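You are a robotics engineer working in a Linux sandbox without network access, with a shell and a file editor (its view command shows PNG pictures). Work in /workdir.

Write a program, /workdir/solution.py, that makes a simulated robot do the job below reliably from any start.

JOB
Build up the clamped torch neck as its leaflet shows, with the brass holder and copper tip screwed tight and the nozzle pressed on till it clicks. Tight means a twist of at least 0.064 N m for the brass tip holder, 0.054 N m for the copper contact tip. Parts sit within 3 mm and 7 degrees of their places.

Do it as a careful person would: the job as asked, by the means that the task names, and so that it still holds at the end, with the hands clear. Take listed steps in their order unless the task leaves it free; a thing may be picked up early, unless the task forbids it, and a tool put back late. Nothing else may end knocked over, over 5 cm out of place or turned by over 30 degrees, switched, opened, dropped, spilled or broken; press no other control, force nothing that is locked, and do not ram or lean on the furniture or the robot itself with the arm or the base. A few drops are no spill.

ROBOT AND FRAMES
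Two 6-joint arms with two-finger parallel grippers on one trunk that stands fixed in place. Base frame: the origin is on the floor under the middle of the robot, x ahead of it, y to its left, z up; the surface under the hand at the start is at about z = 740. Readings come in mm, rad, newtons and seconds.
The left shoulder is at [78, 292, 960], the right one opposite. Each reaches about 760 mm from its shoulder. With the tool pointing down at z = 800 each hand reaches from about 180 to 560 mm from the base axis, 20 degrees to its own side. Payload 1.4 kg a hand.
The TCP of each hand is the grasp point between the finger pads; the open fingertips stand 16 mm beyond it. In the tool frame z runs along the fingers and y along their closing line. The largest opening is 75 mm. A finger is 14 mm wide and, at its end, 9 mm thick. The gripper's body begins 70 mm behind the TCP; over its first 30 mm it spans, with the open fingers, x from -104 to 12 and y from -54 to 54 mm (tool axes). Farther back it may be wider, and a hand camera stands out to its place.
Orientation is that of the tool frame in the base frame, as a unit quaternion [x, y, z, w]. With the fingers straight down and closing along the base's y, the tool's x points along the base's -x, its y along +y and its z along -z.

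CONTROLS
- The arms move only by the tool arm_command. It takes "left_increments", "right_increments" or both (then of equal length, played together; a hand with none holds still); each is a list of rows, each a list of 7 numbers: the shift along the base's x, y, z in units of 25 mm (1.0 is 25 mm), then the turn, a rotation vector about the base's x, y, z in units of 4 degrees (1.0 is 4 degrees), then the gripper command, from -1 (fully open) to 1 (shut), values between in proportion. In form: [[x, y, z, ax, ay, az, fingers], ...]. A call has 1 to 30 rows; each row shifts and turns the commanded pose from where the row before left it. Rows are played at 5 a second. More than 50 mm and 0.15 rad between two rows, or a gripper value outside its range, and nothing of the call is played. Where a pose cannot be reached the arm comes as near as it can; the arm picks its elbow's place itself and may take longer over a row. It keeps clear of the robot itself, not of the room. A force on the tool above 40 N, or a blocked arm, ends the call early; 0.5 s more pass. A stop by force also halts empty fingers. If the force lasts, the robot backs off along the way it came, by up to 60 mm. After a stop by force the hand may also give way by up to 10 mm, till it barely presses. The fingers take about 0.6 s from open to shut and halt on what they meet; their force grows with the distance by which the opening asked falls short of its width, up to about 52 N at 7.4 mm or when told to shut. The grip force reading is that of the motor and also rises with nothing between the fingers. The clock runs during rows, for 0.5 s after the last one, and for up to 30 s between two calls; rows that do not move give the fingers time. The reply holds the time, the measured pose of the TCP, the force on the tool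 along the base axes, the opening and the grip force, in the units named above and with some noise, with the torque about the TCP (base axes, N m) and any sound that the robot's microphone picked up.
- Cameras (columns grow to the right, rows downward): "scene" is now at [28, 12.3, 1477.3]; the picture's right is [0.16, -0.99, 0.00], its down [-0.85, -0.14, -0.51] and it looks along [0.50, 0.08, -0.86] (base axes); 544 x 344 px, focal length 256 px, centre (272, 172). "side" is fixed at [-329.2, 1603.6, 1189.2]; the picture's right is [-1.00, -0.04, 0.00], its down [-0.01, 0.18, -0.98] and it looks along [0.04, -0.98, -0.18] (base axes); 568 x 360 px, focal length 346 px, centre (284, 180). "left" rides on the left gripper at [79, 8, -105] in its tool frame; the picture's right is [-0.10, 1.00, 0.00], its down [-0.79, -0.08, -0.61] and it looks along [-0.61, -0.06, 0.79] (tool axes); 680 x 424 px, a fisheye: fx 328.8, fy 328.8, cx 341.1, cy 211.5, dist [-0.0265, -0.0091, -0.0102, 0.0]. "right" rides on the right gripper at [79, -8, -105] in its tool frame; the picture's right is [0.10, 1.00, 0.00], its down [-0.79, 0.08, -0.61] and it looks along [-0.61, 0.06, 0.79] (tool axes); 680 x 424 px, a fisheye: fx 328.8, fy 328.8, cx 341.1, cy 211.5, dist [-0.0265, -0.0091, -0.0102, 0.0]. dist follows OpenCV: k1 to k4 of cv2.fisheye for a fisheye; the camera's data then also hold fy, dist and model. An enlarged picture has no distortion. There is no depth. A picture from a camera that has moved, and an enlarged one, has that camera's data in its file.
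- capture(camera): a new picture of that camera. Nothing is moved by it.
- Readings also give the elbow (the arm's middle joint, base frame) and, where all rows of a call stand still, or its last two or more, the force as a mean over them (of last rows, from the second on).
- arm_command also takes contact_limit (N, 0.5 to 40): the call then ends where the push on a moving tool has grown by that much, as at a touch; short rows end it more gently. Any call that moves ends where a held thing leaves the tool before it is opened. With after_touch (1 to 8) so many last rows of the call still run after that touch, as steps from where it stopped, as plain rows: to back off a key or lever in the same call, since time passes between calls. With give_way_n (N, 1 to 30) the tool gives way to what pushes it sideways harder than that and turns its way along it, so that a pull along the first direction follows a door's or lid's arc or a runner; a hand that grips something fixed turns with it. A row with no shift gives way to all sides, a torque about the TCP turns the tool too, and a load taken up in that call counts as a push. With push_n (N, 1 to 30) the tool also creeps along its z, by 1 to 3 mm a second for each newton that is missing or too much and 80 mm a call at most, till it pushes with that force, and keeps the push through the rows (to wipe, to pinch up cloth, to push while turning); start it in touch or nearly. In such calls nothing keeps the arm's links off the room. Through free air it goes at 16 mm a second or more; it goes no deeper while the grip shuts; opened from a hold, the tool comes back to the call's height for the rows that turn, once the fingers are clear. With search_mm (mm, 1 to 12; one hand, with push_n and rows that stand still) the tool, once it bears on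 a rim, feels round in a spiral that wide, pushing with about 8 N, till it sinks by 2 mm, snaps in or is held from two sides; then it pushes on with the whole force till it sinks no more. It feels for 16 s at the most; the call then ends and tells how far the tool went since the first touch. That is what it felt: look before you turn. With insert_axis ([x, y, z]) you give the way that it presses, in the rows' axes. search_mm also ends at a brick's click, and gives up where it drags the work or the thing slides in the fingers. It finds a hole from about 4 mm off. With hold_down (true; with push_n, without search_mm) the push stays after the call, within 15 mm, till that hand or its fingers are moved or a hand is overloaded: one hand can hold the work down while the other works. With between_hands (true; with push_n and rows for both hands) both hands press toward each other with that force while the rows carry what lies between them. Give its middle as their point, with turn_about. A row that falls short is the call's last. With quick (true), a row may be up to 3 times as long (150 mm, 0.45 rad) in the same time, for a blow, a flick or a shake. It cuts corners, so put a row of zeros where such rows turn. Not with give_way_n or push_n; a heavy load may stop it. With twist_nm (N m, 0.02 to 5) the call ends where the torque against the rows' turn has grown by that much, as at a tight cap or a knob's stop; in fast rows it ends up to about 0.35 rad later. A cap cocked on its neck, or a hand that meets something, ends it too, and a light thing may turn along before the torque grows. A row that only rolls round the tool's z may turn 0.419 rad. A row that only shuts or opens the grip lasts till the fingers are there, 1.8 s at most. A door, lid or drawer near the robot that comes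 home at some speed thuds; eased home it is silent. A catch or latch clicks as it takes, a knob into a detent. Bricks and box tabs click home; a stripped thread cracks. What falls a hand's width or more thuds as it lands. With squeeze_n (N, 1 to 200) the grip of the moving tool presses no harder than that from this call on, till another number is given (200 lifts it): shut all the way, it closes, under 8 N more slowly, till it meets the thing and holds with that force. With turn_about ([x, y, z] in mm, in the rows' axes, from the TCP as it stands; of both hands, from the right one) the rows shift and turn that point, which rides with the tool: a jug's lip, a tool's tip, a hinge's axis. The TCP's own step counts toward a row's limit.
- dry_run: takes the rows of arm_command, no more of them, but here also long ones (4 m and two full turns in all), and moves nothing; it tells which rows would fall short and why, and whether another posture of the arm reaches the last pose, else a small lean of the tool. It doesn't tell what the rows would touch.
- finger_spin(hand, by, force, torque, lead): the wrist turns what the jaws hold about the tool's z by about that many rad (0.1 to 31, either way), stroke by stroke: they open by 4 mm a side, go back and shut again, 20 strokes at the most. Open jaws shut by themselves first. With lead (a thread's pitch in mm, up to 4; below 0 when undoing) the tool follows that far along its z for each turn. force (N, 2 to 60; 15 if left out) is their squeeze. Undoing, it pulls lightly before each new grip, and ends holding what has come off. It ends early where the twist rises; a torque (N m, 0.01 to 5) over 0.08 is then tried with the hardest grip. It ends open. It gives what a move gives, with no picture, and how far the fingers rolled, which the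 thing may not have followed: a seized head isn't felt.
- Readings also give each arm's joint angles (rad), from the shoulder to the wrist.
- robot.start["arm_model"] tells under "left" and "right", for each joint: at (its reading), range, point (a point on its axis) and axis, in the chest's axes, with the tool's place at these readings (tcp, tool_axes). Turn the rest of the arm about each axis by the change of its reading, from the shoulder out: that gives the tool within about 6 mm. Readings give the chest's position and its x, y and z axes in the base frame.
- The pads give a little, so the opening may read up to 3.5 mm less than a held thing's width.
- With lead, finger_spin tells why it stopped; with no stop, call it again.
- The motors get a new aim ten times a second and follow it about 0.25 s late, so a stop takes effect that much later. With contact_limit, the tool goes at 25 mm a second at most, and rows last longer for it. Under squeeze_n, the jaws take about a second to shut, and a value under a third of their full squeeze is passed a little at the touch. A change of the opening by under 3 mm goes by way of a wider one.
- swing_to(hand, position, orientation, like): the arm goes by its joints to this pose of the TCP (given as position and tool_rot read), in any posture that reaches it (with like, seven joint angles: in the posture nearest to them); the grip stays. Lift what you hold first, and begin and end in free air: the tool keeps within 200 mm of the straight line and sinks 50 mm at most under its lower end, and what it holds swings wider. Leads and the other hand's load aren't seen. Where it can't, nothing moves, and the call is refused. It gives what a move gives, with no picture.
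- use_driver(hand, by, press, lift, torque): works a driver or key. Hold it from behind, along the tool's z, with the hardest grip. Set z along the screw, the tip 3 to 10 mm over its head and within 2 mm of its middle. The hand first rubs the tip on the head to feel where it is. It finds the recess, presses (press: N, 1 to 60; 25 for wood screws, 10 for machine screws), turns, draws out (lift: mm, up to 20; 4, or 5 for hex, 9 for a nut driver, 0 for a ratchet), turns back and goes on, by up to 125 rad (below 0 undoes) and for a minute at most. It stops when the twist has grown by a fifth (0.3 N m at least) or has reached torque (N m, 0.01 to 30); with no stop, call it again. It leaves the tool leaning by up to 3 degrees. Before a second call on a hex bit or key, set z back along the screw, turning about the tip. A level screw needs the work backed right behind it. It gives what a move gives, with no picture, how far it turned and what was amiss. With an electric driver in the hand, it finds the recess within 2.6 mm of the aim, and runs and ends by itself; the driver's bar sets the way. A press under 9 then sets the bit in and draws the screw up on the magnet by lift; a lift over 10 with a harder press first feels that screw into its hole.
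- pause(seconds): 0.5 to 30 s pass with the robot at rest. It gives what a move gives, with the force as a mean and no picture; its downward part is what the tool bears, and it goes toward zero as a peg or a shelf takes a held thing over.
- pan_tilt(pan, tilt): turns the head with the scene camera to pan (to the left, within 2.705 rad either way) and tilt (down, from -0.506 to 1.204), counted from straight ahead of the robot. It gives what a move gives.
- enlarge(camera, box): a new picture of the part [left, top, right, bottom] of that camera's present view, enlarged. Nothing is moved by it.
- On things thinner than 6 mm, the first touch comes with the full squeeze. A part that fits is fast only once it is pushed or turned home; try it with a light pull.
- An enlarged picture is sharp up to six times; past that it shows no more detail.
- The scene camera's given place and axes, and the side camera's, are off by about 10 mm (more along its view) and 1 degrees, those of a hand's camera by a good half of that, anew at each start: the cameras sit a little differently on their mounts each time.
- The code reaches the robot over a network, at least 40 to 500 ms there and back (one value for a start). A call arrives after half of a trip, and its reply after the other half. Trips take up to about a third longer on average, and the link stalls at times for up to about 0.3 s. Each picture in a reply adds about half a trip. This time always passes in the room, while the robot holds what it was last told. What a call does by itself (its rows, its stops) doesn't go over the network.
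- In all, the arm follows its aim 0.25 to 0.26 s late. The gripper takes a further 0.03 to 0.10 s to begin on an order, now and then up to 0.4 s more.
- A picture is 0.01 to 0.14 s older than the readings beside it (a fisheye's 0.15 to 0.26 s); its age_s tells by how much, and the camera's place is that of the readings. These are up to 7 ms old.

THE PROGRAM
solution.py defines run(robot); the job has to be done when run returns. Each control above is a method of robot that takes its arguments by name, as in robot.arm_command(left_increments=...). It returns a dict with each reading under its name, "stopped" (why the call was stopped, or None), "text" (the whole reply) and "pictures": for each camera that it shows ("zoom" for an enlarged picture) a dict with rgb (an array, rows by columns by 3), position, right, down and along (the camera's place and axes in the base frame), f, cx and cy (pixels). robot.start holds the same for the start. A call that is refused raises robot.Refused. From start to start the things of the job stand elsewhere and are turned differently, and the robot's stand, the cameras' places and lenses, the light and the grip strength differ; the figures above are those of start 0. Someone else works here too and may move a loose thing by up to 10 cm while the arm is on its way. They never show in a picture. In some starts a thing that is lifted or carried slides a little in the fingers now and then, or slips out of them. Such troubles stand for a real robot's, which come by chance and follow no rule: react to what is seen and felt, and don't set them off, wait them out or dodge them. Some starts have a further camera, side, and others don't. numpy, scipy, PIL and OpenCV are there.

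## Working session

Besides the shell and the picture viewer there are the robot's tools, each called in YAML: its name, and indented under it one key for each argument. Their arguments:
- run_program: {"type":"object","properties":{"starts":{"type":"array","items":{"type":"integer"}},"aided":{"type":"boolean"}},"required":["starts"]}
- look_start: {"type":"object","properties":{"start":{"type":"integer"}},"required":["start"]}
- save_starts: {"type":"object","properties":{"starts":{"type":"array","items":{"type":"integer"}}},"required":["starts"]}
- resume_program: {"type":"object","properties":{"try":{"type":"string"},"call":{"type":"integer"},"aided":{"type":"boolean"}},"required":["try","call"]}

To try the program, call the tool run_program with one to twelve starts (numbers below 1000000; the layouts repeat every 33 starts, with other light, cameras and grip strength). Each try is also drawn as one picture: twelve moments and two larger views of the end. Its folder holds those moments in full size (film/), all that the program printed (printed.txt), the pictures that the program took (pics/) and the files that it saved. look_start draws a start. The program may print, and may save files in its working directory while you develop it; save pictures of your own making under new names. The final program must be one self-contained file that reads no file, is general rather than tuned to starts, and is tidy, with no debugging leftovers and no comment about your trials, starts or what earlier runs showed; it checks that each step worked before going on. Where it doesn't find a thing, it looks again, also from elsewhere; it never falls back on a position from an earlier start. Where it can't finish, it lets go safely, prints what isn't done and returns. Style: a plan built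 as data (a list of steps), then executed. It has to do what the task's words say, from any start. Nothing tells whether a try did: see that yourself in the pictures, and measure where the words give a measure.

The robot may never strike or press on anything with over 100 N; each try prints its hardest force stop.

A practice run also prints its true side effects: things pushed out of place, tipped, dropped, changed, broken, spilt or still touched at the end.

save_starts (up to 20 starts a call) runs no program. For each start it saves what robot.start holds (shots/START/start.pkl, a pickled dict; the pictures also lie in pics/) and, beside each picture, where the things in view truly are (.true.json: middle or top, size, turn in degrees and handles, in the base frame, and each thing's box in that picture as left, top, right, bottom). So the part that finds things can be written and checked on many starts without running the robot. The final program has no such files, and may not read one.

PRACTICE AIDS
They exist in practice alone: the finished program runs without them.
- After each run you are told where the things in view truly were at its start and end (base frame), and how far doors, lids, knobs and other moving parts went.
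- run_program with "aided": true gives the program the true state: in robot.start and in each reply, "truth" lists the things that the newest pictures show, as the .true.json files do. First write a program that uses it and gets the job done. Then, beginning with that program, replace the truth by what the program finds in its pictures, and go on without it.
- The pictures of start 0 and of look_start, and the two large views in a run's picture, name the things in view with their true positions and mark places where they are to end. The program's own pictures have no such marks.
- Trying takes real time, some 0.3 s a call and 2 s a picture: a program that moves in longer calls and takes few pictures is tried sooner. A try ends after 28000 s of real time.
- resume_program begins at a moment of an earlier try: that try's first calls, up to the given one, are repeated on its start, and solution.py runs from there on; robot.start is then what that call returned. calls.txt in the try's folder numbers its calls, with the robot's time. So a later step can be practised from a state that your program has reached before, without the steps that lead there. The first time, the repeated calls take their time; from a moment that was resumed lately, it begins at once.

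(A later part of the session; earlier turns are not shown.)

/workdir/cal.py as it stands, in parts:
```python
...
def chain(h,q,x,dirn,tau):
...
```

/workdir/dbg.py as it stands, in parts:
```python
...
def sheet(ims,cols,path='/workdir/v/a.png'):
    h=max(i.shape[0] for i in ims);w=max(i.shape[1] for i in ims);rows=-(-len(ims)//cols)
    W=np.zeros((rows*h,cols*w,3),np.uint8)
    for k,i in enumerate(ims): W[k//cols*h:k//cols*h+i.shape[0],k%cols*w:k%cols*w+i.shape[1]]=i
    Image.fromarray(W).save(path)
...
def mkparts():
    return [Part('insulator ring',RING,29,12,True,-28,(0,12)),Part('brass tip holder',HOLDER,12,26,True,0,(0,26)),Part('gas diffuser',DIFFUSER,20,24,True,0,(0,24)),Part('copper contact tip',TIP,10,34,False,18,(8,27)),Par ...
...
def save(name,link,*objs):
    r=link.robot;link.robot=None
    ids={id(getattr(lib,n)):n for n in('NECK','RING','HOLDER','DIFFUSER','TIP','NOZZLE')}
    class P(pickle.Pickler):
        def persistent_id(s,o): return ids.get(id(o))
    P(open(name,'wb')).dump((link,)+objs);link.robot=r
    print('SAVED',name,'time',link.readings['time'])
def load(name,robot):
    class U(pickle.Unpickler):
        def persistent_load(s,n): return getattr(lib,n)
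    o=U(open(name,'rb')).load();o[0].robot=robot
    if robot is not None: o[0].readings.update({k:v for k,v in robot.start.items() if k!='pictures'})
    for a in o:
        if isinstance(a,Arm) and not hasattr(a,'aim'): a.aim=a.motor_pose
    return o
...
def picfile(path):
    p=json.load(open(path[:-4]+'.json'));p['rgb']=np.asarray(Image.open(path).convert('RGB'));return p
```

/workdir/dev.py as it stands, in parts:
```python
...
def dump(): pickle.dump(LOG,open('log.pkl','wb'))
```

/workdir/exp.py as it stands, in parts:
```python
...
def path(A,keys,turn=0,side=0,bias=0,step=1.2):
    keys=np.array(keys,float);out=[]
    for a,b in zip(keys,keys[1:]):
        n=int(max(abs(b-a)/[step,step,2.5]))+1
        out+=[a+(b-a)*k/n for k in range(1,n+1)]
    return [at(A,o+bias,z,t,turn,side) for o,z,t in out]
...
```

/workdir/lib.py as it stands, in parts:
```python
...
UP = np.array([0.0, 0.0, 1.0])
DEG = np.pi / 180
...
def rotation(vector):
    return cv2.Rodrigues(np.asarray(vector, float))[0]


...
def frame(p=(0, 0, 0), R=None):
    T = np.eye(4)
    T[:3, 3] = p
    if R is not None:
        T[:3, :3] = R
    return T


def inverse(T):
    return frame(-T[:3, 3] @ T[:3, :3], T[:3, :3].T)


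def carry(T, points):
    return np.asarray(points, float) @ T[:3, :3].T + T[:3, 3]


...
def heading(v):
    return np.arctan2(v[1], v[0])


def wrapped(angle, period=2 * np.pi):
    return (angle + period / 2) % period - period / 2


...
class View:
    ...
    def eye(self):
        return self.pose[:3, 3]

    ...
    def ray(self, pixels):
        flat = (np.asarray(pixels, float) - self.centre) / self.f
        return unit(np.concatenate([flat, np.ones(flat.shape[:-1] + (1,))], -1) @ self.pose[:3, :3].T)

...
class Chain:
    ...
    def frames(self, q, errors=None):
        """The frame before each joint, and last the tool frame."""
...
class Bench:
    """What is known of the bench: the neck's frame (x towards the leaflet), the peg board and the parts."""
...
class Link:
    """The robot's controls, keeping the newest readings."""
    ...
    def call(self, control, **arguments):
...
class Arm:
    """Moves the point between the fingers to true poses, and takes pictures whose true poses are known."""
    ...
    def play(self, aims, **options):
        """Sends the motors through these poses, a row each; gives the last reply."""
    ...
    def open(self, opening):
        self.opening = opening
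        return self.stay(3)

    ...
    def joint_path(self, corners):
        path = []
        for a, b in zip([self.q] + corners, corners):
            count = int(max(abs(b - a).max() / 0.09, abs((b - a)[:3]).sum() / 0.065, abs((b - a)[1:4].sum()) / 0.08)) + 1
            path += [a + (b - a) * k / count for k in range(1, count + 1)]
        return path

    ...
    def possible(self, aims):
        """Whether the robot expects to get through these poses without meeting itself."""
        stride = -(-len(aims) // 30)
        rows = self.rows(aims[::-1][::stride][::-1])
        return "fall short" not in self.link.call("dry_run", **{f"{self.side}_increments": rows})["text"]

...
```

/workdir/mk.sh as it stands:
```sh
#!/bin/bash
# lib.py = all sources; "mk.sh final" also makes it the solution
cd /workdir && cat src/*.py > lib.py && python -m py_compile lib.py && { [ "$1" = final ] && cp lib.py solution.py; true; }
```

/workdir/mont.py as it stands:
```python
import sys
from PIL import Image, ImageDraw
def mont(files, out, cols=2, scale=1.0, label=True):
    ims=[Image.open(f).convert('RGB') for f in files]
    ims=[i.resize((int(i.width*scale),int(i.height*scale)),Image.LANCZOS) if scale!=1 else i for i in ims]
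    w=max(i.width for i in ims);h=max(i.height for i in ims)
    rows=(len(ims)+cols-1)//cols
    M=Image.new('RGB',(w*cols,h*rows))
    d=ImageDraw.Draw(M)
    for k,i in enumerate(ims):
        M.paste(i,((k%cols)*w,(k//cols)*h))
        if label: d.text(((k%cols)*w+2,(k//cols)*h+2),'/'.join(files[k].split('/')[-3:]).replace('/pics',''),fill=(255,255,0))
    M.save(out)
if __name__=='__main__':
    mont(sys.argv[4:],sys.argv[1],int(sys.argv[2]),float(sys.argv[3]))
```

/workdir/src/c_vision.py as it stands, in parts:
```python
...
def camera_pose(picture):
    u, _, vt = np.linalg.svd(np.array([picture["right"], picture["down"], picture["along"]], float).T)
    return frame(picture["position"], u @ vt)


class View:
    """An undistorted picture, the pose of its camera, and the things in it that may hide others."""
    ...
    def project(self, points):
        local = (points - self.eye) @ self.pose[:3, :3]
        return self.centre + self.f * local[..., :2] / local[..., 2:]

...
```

View /workdir/v/a.png

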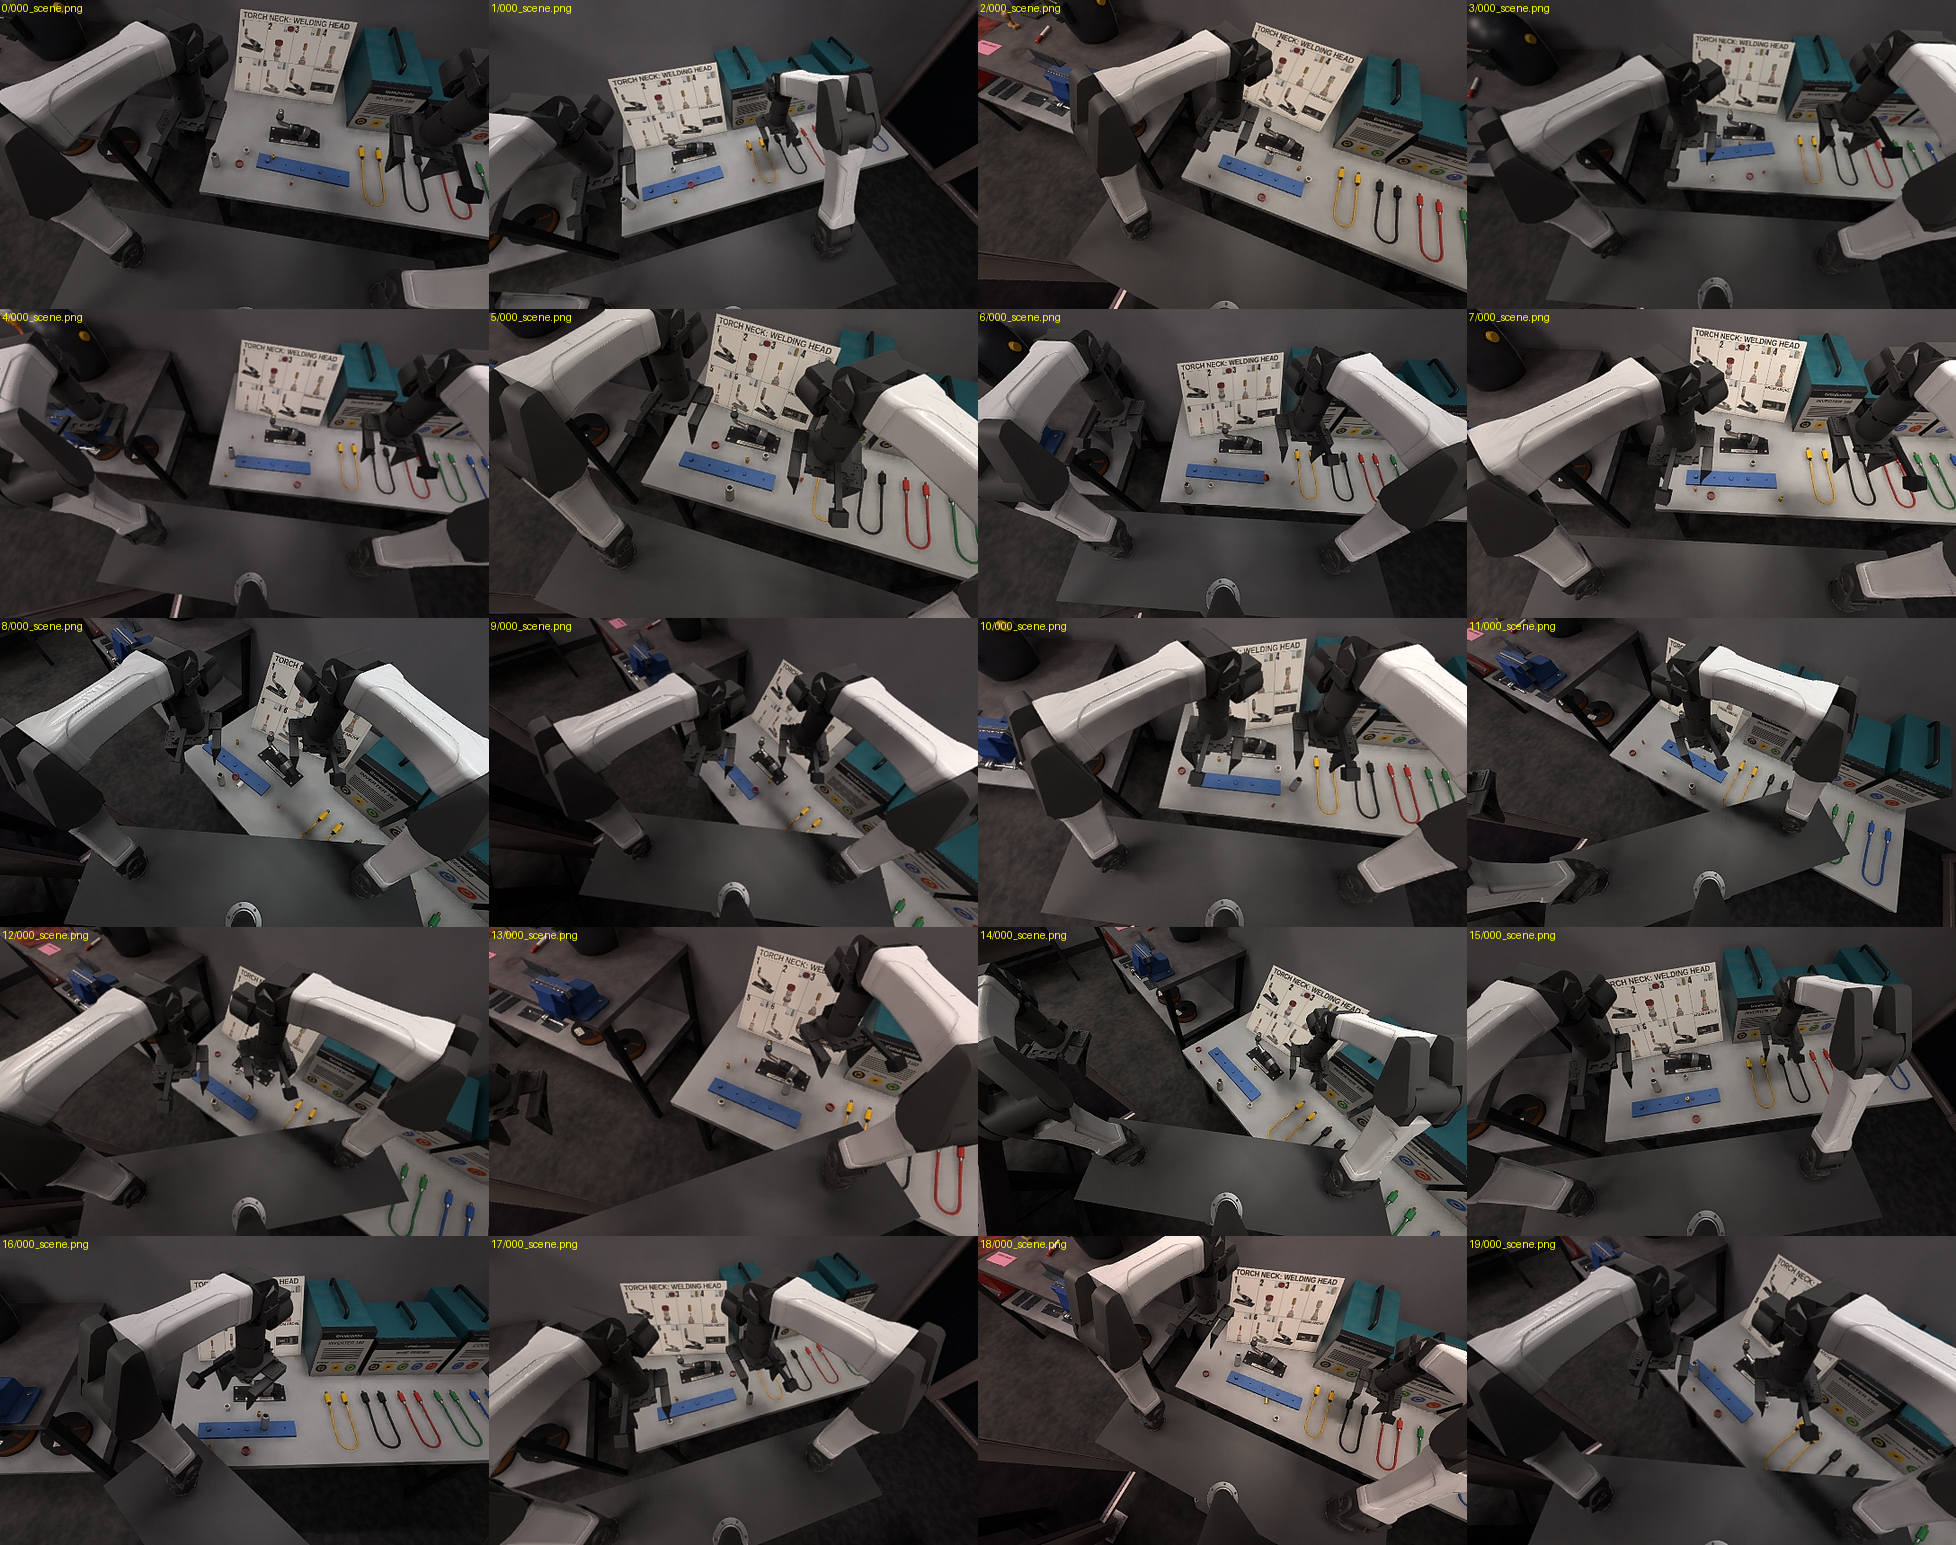

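```bash
cd /workdir && python mont.py v/b.png 4 0.85 $(for n in $(seq 0 19); do ls shots/$n/pics/*side.png; done)
```

```text
(no output)
```

View /workdir/v/b.png

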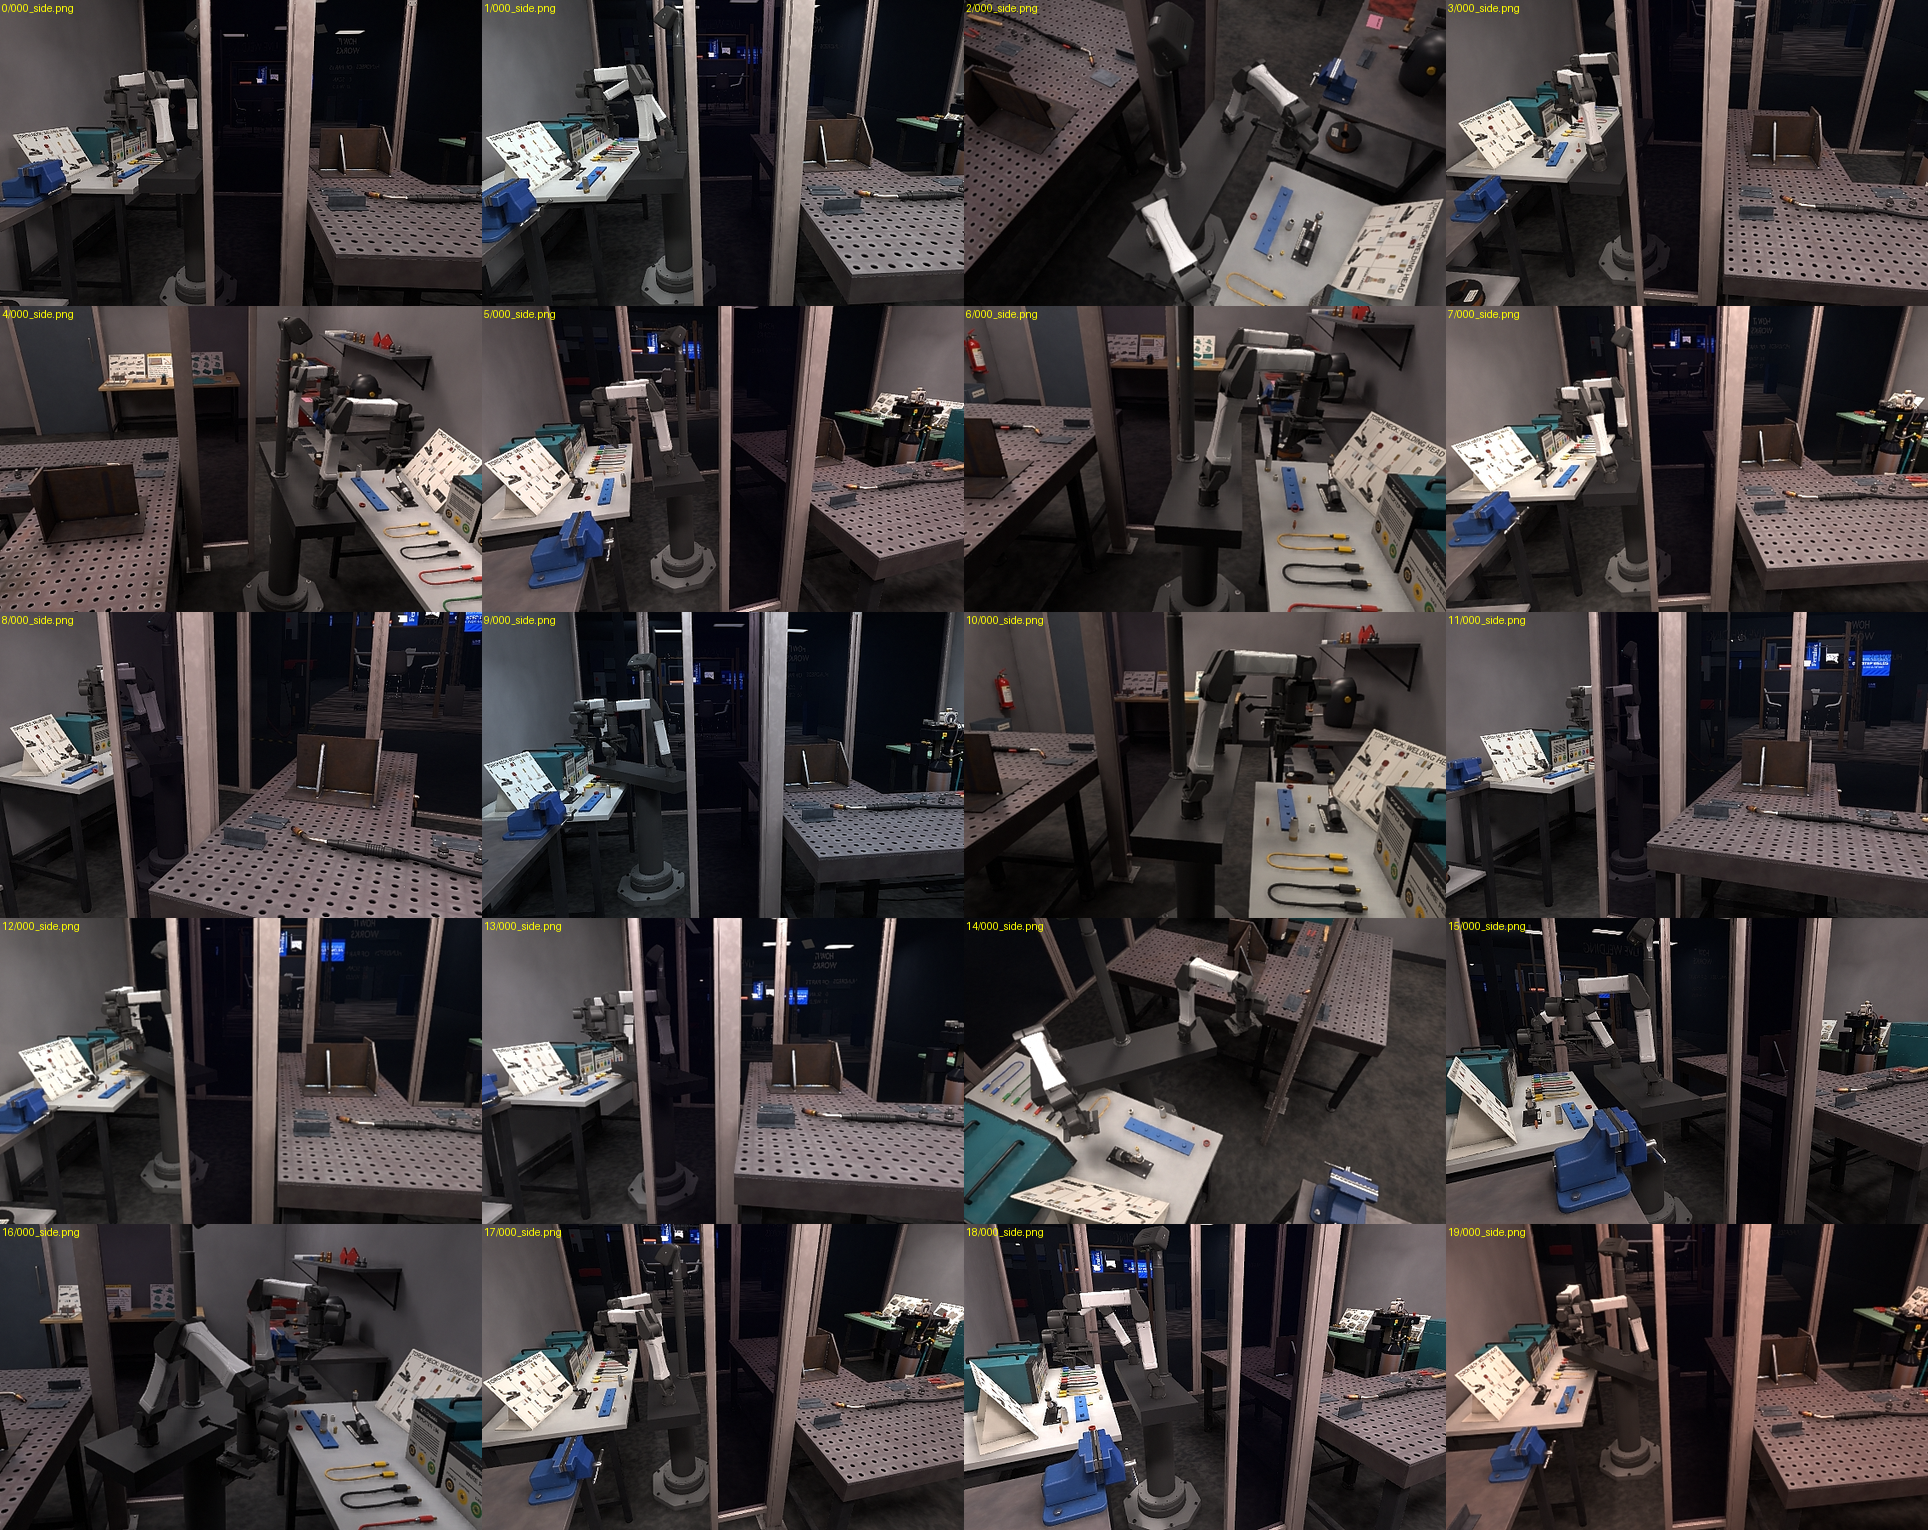

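```bash
cd /workdir
python - <<'E'
from dbg import *
for n in range(20):
    T={}
    for f in glob.glob(f'shots/{n}/pics/*.true.json'):
        for t in json.load(open(f))['things']: T[t['name']]=t
    b=T['blue peg board'];L=T.get('leaflet')
    print(n,'board',b['centre'][:2],b['yaw'],'leaflet',L and (L['centre'][:2],L['yaw']),[k for k in T if not any(w in k for w in('plug','lead','leaflet','board'))])
p=picfile('shots/14/pics/000_side.png');Image.fromarray((255*(cv2.resize(p['rgb'],None,fx=2,fy=2)/255.)**.6).astype(np.uint8)).save('v/a.png')
E
```

```text
0 board [421.0, -129.0] -94.0 leaflet None ['insulator ring', 'gas diffuser', 'brass tip holder', 'copper contact tip', 'conical nozzle']
1 board [427.0, 70.0] -88.0 leaflet None ['insulator ring', 'gas diffuser', 'brass tip holder', 'copper contact tip', 'conical nozzle']
2 board [404.0, 39.0] -90.0 leaflet None ['insulator ring', 'gas diffuser', 'brass tip holder', 'copper contact tip', 'conical nozzle']
3 board [455.0, -63.0] -80.0 leaflet None ['insulator ring', 'gas diffuser', 'brass tip holder', 'copper contact tip', 'conical nozzle']
4 board [406.0, -45.0] -90.0 leaflet None ['insulator ring', 'gas diffuser', 'brass tip holder', 'copper contact tip', 'conical nozzle']
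5 board [406.0, 155.0] -90.0 leaflet None ['insulator ring', 'gas diffuser', 'brass tip holder', 'copper contact tip', 'conical nozzle']
6 board [368.0, 16.0] -92.0 leaflet None ['insulator ring', 'gas diffuser', 'brass tip holder', 'copper contact tip', 'conical nozzle']
7 board [406.0, -45.0] -90.0 leaflet None ['insulator ring', 'gas diffuser', 'brass tip holder', 'copper contact tip', 'conical nozzle']
8 board [453.0, 71.0] -128.0 leaflet ([647.0, -212.0], -116.0) ['insulator ring', 'gas diffuser', 'brass tip holder', 'copper contact tip', 'conical nozzle']
9 board [430.0, 58.0] -136.0 leaflet ([676.0, -219.0], -139.0) ['insulator ring', 'gas diffuser', 'brass tip holder', 'copper contact tip', 'conical nozzle']
10 board [356.0, 5.0] -90.0 leaflet None ['insulator ring', 'gas diffuser', 'brass tip holder', 'copper contact tip', 'conical nozzle']
11 board [430.0, -61.0] -139.0 leaflet None ['insulator ring', 'gas diffuser', 'brass tip holder', 'conical nozzle']
12 board [375.0, 37.0] -136.0 leaflet ([617.0, -199.0], -140.0) ['insulator ring', 'gas diffuser', 'brass tip holder', 'copper contact tip', 'conical nozzle']
13 board [361.0, -213.0] -135.0 leaflet ([619.0, -490.0], -136.0) ['insulator ring', 'gas diffuser', 'brass tip holder', 'copper contact tip', 'conical nozzle']
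14 board [467.0, 35.0] -135.0 leaflet ([708.0, -227.0], -125.0) ['insulator ring', 'gas diffuser', 'brass tip holder', 'copper contact tip', 'conical nozzle']
15 board [346.0, 60.0] -87.0 leaflet ([675.0, 62.0], -83.0) ['insulator ring', 'gas diffuser', 'brass tip holder', 'copper contact tip', 'conical nozzle']
16 board [319.0, 326.0] -45.0 leaflet None ['insulator ring', 'gas diffuser', 'brass tip holder', 'copper contact tip', 'conical nozzle']
17 board [406.0, 5.0] -90.0 leaflet None ['insulator ring', 'gas diffuser', 'brass tip holder', 'copper contact tip', 'conical nozzle']
18 board [383.0, 14.0] -89.0 leaflet None ['insulator ring', 'gas diffuser', 'brass tip holder', 'copper contact tip', 'conical nozzle']
19 board [467.0, 35.0] -135.0 leaflet None ['insulator ring', 'gas diffuser', 'brass tip holder', 'copper contact tip', 'conical nozzle']
```

View /workdir/v/a.png

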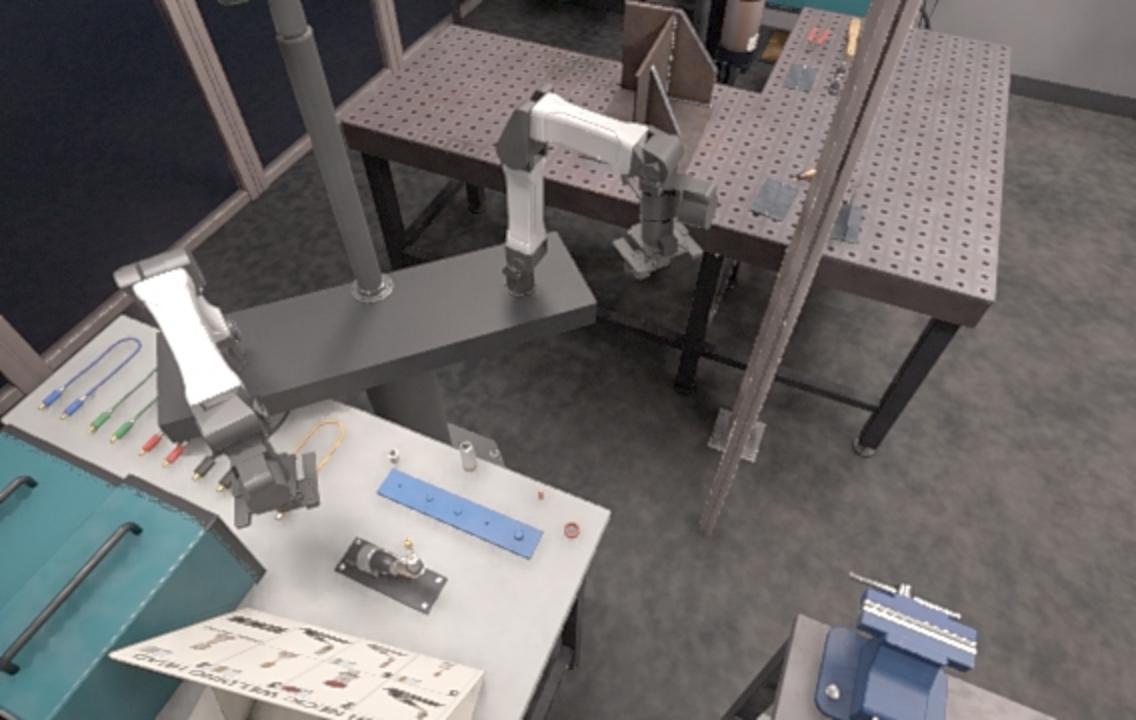

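```bash
cd /workdir && python - <<'E'
from dbg import *
p=picfile('shots/14/pics/000_side.png');v=View(p,camera_pose(p))
def hit(px,z):
    r=v.ray(np.array(px)/2);return v.eye+r*(z-v.eye[2])/r[2]
N=frame([589,-59,883],rotation(-45*DEG*UP))
for name,px,z in (('end',(708,530),0),('foot',(738,437),0),('end+60',(708,530),60),('tablecorner',(610,513),740),('stand1',(596,303),870),('stand2',(560,238),870),('shoulder',(520,290),870)):
    P=hit(px,z);print(name,P,carry(inverse(N),P))
for n,neck,yaw in ((13,(483,-307),-45),(8,(518,-59),-45),(14,(589,-59),-45),(0,(558,-25),0)):
    N=frame([*neck,883],rotation(yaw*DEG*UP));print(n,'left shoulder',carry(inverse(N),[60,300,960]),'right',carry(inverse(N),[60,-300,960]),'base',carry(inverse(N),[0,0,0]))
E
```

```text
end [415.87 712.59   0.  ] [-668.02  423.17 -883.  ]
foot [165.29 959.36   0.  ] [-1019.7    420.48  -883.  ]
end+60 [436.34 690.48  60.  ] [-637.91  422.01 -823.  ]
tablecorner [573.25 287.46 740.  ] [-256.13  233.85 -143.  ]
stand1 [186.73 416.76 870.  ] [-620.86   51.97  -13.  ]
stand2 [-26.39 418.39 870.  ] [-772.71  -97.58  -13.  ]
shoulder [ 94.58 282.38 870.  ] [-591.   -108.21  -13.  ]
13 left shoulder [-728.32  130.11   77.  ] right [-304.06 -294.16   77.  ] base [-558.61 -124.45 -883.  ]
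8 left shoulder [-577.71  -70.     77.  ] right [-153.44 -494.27   77.  ] base [-408.   -324.56 -883.  ]
14 left shoulder [-627.91 -120.21   77.  ] right [-203.65 -544.47   77.  ] base [-458.21 -374.77 -883.  ]
0 left shoulder [-498.  325.   77.] right [-498. -275.   77.] base [-558.   25. -883.]
```

```bash
cd /workdir
cat > solution.py <<'E'
import sys; sys.path.insert(0,'/workdir')
from exp import *
REST=np.array([0,0,.9,1.5,1.57,0])
def run(robot):
    link=Link(robot);bench=Bench(mkparts());T={t['name']:t for t in robot.start['truth']}
    for A in [Arm(link,side,bench) for side in ('left','right')]:
        q=A.q;way=[np.r_[q[0],min(q[1],.1),1.55,1.5,1.57,q[5]],np.r_[q[0],REST[1:5],q[5]],np.r_[min(q[0],0),REST[1:]]]
        aims=[A.chain.frames(q)[6] for q in A.joint_path(way)]
        ok=A.possible(aims);s=A.play(aims)['stopped']
        if s or not ok or abs(A.q-way[-1]).max()>.05: print(A.side,ok,s,A.q-way[-1])
    r=link.call('capture',camera='scene');pics=[r['pictures']['scene']];T.update({t['name']:t for t in r['truth']})
    b=T['blue peg board'];B=frame([*b['centre'][:2],750],rotation(UP*wrapped(b['yaw']*DEG+np.pi/2,np.pi)))
    c=carry(B,[50,0,0])-pics[0]['position']
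    link.call('pan_tilt',pan=float(heading(c)),tilt=float(np.arctan2(-c[2],np.hypot(*c[:2]))))
    r=link.call('capture',camera='scene');p=r['pictures']['scene'];T.update({t['name']:t for t in r['truth']});pics.append(p)
    v=View(p,camera_pose(p))
    for x in (-40,170):
        for y in (-210,20,250):
            c=np.clip(v.project(carry(B,[x,y,0])),46,[498,298]).astype(int)
            r=link.call('enlarge',camera='scene',box=[int(n) for n in(*(c-45),*(c+46))]);pics.append(r['pictures']['zoom']);T.update({t['name']:t for t in r['truth']})
    r=link.call('enlarge',camera='scene',box=[227,80,318,260]);pics.append(r['pictures']['zoom'])
    r=link.call('enlarge',camera='scene',box=[182,82,362,262]);pics.append(r['pictures']['zoom'])
    print([(q['rgb'].shape,round(q['f']),q['cx'],q['cy']) for q in pics[2:3]+pics[-2:]])
    pickle.dump((pics,T),open('survey.pkl','wb'))
E
```

```text
(no output)
```

run_program:
  starts: [13]
  aided: true

```text
start 13: the program ran to its end; ended at 15 s after 15 calls; force stops 0; side effects: none; picture: runs/029_start13/film.png
truly, at the start (base frame, mm): insulator ring middle [260.0, -447.0, 746.0], turned 162.0 degrees; gas diffuser middle [388.0, -110.0, 752.0], turned -143.0 degrees; brass tip holder middle [525.0, -177.0, 753.0], turned -5.0 degrees; copper contact tip middle [523.0, -245.0, 757.0], turned -134.0 degrees; conical nozzle middle [362.0, -331.0, 778.0], turned 110.0 degrees; yellow plug middle [236.0, -505.0, 749.0], turned -135.0 degrees; yellow control lead middle [132.0, -443.0, 745.0]; blue peg board middle [361.0, -213.0, 753.0], turned -135.0 degrees; yellow plug middle [193.0, -547.0, 749.0], turned -135.0 degrees; black plug middle [140.0, -600.0, 751.0], turned -135.0 degrees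; black power lead middle [37.0, -539.0, 746.0]; black plug middle [98.0, -642.0, 751.0], turned -135.0 degrees; leaflet middle [619.0, -490.0, 873.0], turned -136.0 degrees
truly, at the end (base frame, mm): insulator ring middle [260.0, -447.0, 746.0], turned 162.0 degrees; gas diffuser middle [388.0, -110.0, 752.0], turned -143.0 degrees; brass tip holder middle [525.0, -177.0, 753.0], turned -5.0 degrees; copper contact tip middle [523.0, -245.0, 757.0], turned -134.0 degrees; conical nozzle middle [362.0, -331.0, 778.0], turned 110.0 degrees
[((344, 544, 3), 1026, 54.6, 15.1), ((344, 544, 3), 519, 271.0, 175.8), ((344, 544, 3), 519, 272.0, 172.0)]
```

```bash
cd /workdir && python - <<'E'
from dbg import *
pics,T=pickle.load(open('runs/029_start13/survey.pkl','rb'))
print([(round(p['f']),p['cx'],p['cy']) for p in pics])
sheet([p['rgb'] for p in pics[:9]],3)
E
```

```text
[(272, 272.0, 172.0), (272, 272.0, 172.0), (1026, 54.6, 15.1), (1026, 349.5, 83.2), (1026, 621.7, 143.6), (1026, 24.4, 238.2), (1026, 281.5, 291.1), (1026, 527.2, 340.2), (519, 271.0, 175.8), (519, 272.0, 172.0)]
```

View /workdir/v/a.png

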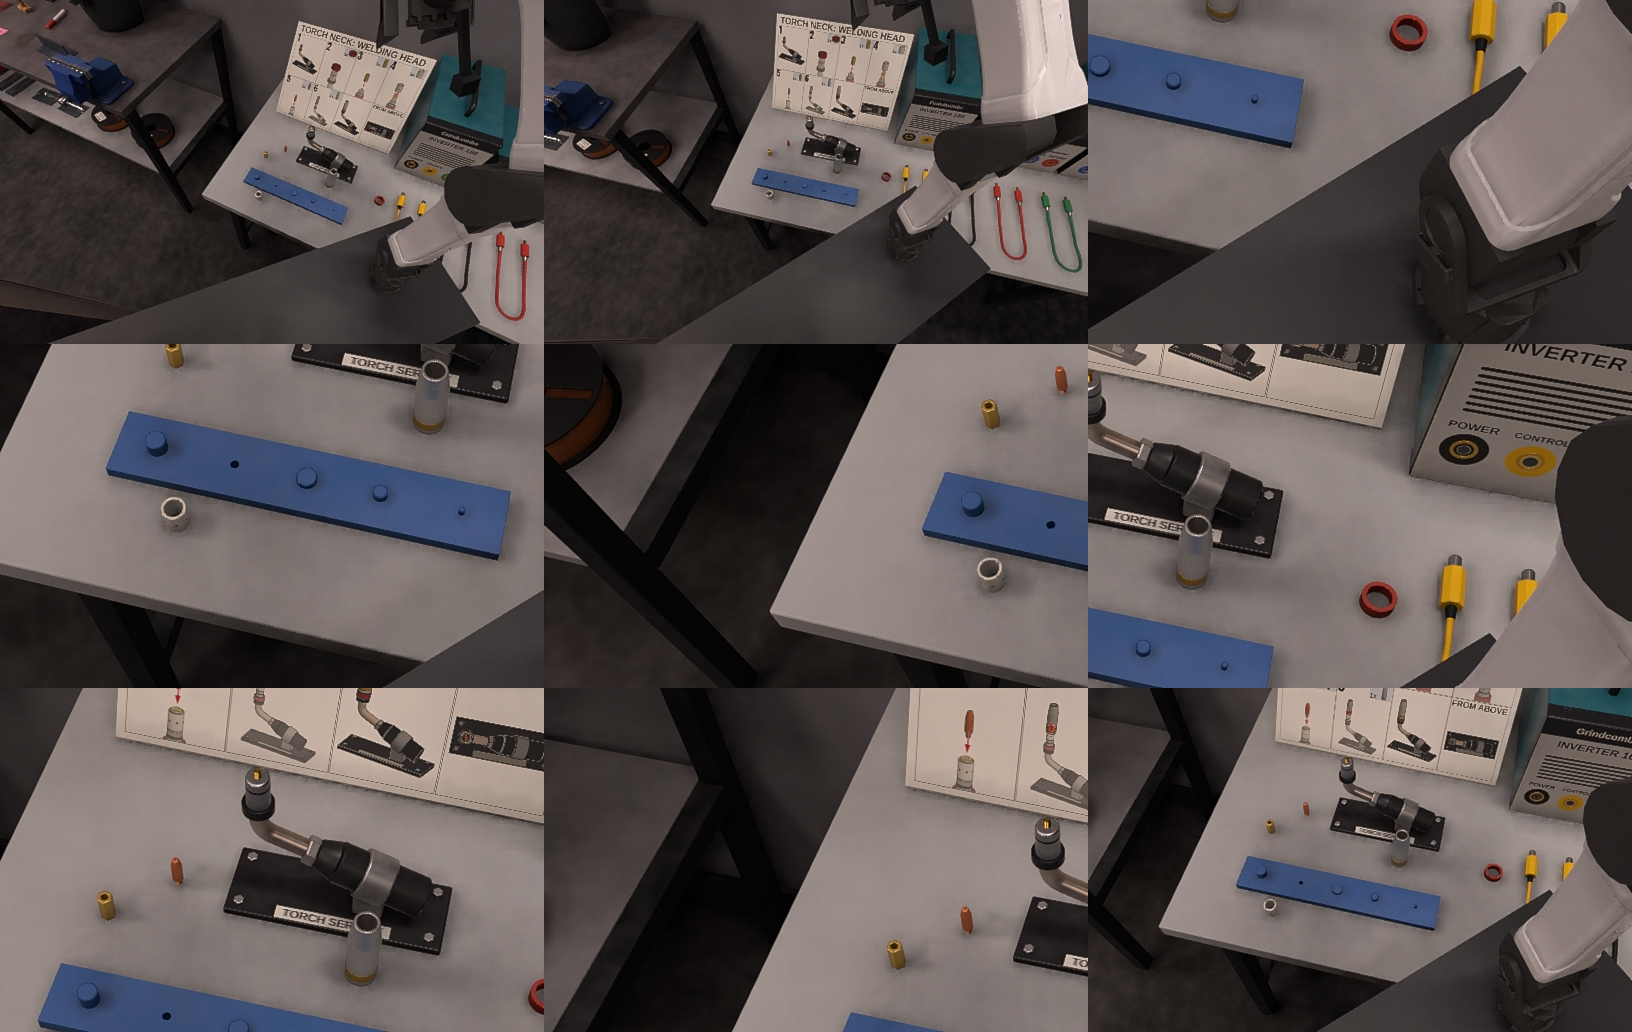

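```bash
cd /workdir && cat > src/h_survey.py <<'E'


# ---------------------------------------------------------------- the head camera

class Head:
    """Takes sharp pictures of the bench, pieced together from enlargements."""
    TILE = np.array([91, 57])

    def __init__(self, link):
        self.link, self.error = link, frame()

    def glance(self, point=None):
        """A wide picture, after turning to the point if one is given."""
        if point is not None:
            sight = point - self.link.readings["chest position"] - 515 * UP
            self.link.call("pan_tilt", pan=float(heading(sight)),
                           tilt=float(min(np.arctan2(-sight[2], np.hypot(*sight[:2])), 1.2)))
        picture = self.link.call("capture", camera="scene")["pictures"]["scene"]
        self.wide = View(picture, self.error @ camera_pose(picture))
        return self.wide

    def study(self, points):
        """A sharp picture that covers the space between these points."""
        size = np.array(self.wide.rgb.shape[1::-1])
        hull = cv2.convexHull(np.clip(self.wide.project(points), 0, size - 1).astype(np.float32))
        low, extent = hull.min((0, 1)), np.ptp(hull, axis=(0, 1))
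        counts = np.ceil(extent / (self.TILE - 1)).astype(int)
        low = np.clip(low + (extent - counts * (self.TILE - 1)) / 2, 0, size - self.TILE).astype(int)
        zoom = size[0] / self.TILE[0]
        centre = (self.wide.centre + 0.5 - low) * zoom
        rgb = np.zeros((*(counts * (self.TILE - 1) * zoom).astype(int)[::-1], 3), np.uint8)
        for cell in np.ndindex(*counts):
            corner = np.minimum(low + cell * (self.TILE - 1), size - self.TILE)
            square = (corner + self.TILE * [[0, 0], [1, 0], [1, 1], [0, 1]]).astype(np.float32)
            if cv2.intersectConvexConvex(hull, square)[0] > 0:
                tile = self.link.call("enlarge", camera="scene",
                                      box=[int(n) for n in (*corner, *(corner + self.TILE))])["pictures"]["zoom"]
                scale = self.wide.f * zoom / tile["f"]
                shift = centre - 0.5 - scale * (np.array([tile["cx"], tile["cy"]]) - 0.5)
                cv2.warpAffine(np.asarray(tile["rgb"]), np.c_[scale * np.eye(2), shift], rgb.shape[1::-1], rgb,
                               cv2.INTER_CUBIC, cv2.BORDER_TRANSPARENT)
        return View({"rgb": rgb, "f": self.wide.f * zoom, "cx": centre[0], "cy": centre[1]}, self.wide.pose)
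E
./mk.sh; cat > solution.py <<'E'
import sys; sys.path.insert(0,'/workdir')
from exp import *
REST=np.array([0,0,.9,1.5,1.57,0])
def pack(v): return dict(rgb=v.rgb,f=v.f,cx=v.centre[0]+.5,cy=v.centre[1]+.5),v.pose
def run(robot):
    link=Link(robot);bench=Bench(mkparts());T={t['name']:t for t in robot.start['truth']};H=Head(link)
    for A in [Arm(link,side,bench) for side in ('left','right')]:
        q=A.q;way=[np.r_[q[0],min(q[1],.1),1.55,1.5,1.57,q[5]],np.r_[q[0],REST[1:5],q[5]],np.r_[min(q[0],0),REST[1:]]]
        aims=[A.chain.frames(q)[6] for q in A.joint_path(way)]
        ok=A.possible(aims);s=A.play(aims)['stopped']
        if s or not ok or abs(A.q-way[-1]).max()>.05: print(A.side,ok,s,A.q-way[-1])
    up=lambda:T.update({t['name']:t for t in link.readings['truth']})
    pics=[pack(H.glance())];up()
    b=T['blue peg board'];B=frame([*b['centre'][:2],750],rotation(UP*wrapped(b['yaw']*DEG+np.pi/2,np.pi)))
    pics.append(pack(H.glance(carry(B,[50,0,0]))));up()
    pics.append(pack(H.study(carry(B,[[x,y,0] for x in(-130,250) for y in(-300,330)]+[[170,y,150] for y in (-100,150)]))))
    pickle.dump((pics,T),open('survey.pkl','wb'))
E
```

```text
(no output)
```

run_program:
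  starts: [16]
  aided: true

```text
start 16: the program ran to its end; ended at 11 s after 16 calls; force stops 0; side effects: none; picture: runs/030_start16/film.png
truly, at the start (base frame, mm): insulator ring middle [262.0, 278.0, 746.0], turned 15.0 degrees; gas diffuser middle [332.0, 432.0, 752.0], turned 55.0 degrees; brass tip holder middle [389.0, 335.0, 753.0], turned -73.0 degrees; copper contact tip middle [192.0, 368.0, 757.0], turned -77.0 degrees; conical nozzle middle [361.0, 288.0, 790.0], turned 16.0 degrees; blue peg board middle [319.0, 326.0, 753.0], turned -45.0 degrees; black power lead middle [645.0, 2.0, 746.0]; yellow control lead middle [549.0, 97.0, 745.0]
truly, at the end (base frame, mm): insulator ring middle [262.0, 278.0, 746.0], turned 15.0 degrees; gas diffuser middle [332.0, 432.0, 752.0], turned 55.0 degrees; brass tip holder middle [389.0, 335.0, 753.0], turned -73.0 degrees; copper contact tip middle [192.0, 368.0, 757.0], turned -77.0 degrees; conical nozzle middle [361.0, 288.0, 790.0], turned 16.0 degrees
```

```bash
cd /workdir && python - <<'E'
from dbg import *
pics,T=pickle.load(open(sorted(glob.glob('runs/*_start16/survey.pkl'))[-1],'rb'))
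Image.fromarray(pics[2][0]['rgb']).save('v/a.png');print(pics[2][0]['rgb'].shape)
E
```

```text
(1004, 1614, 3)
```

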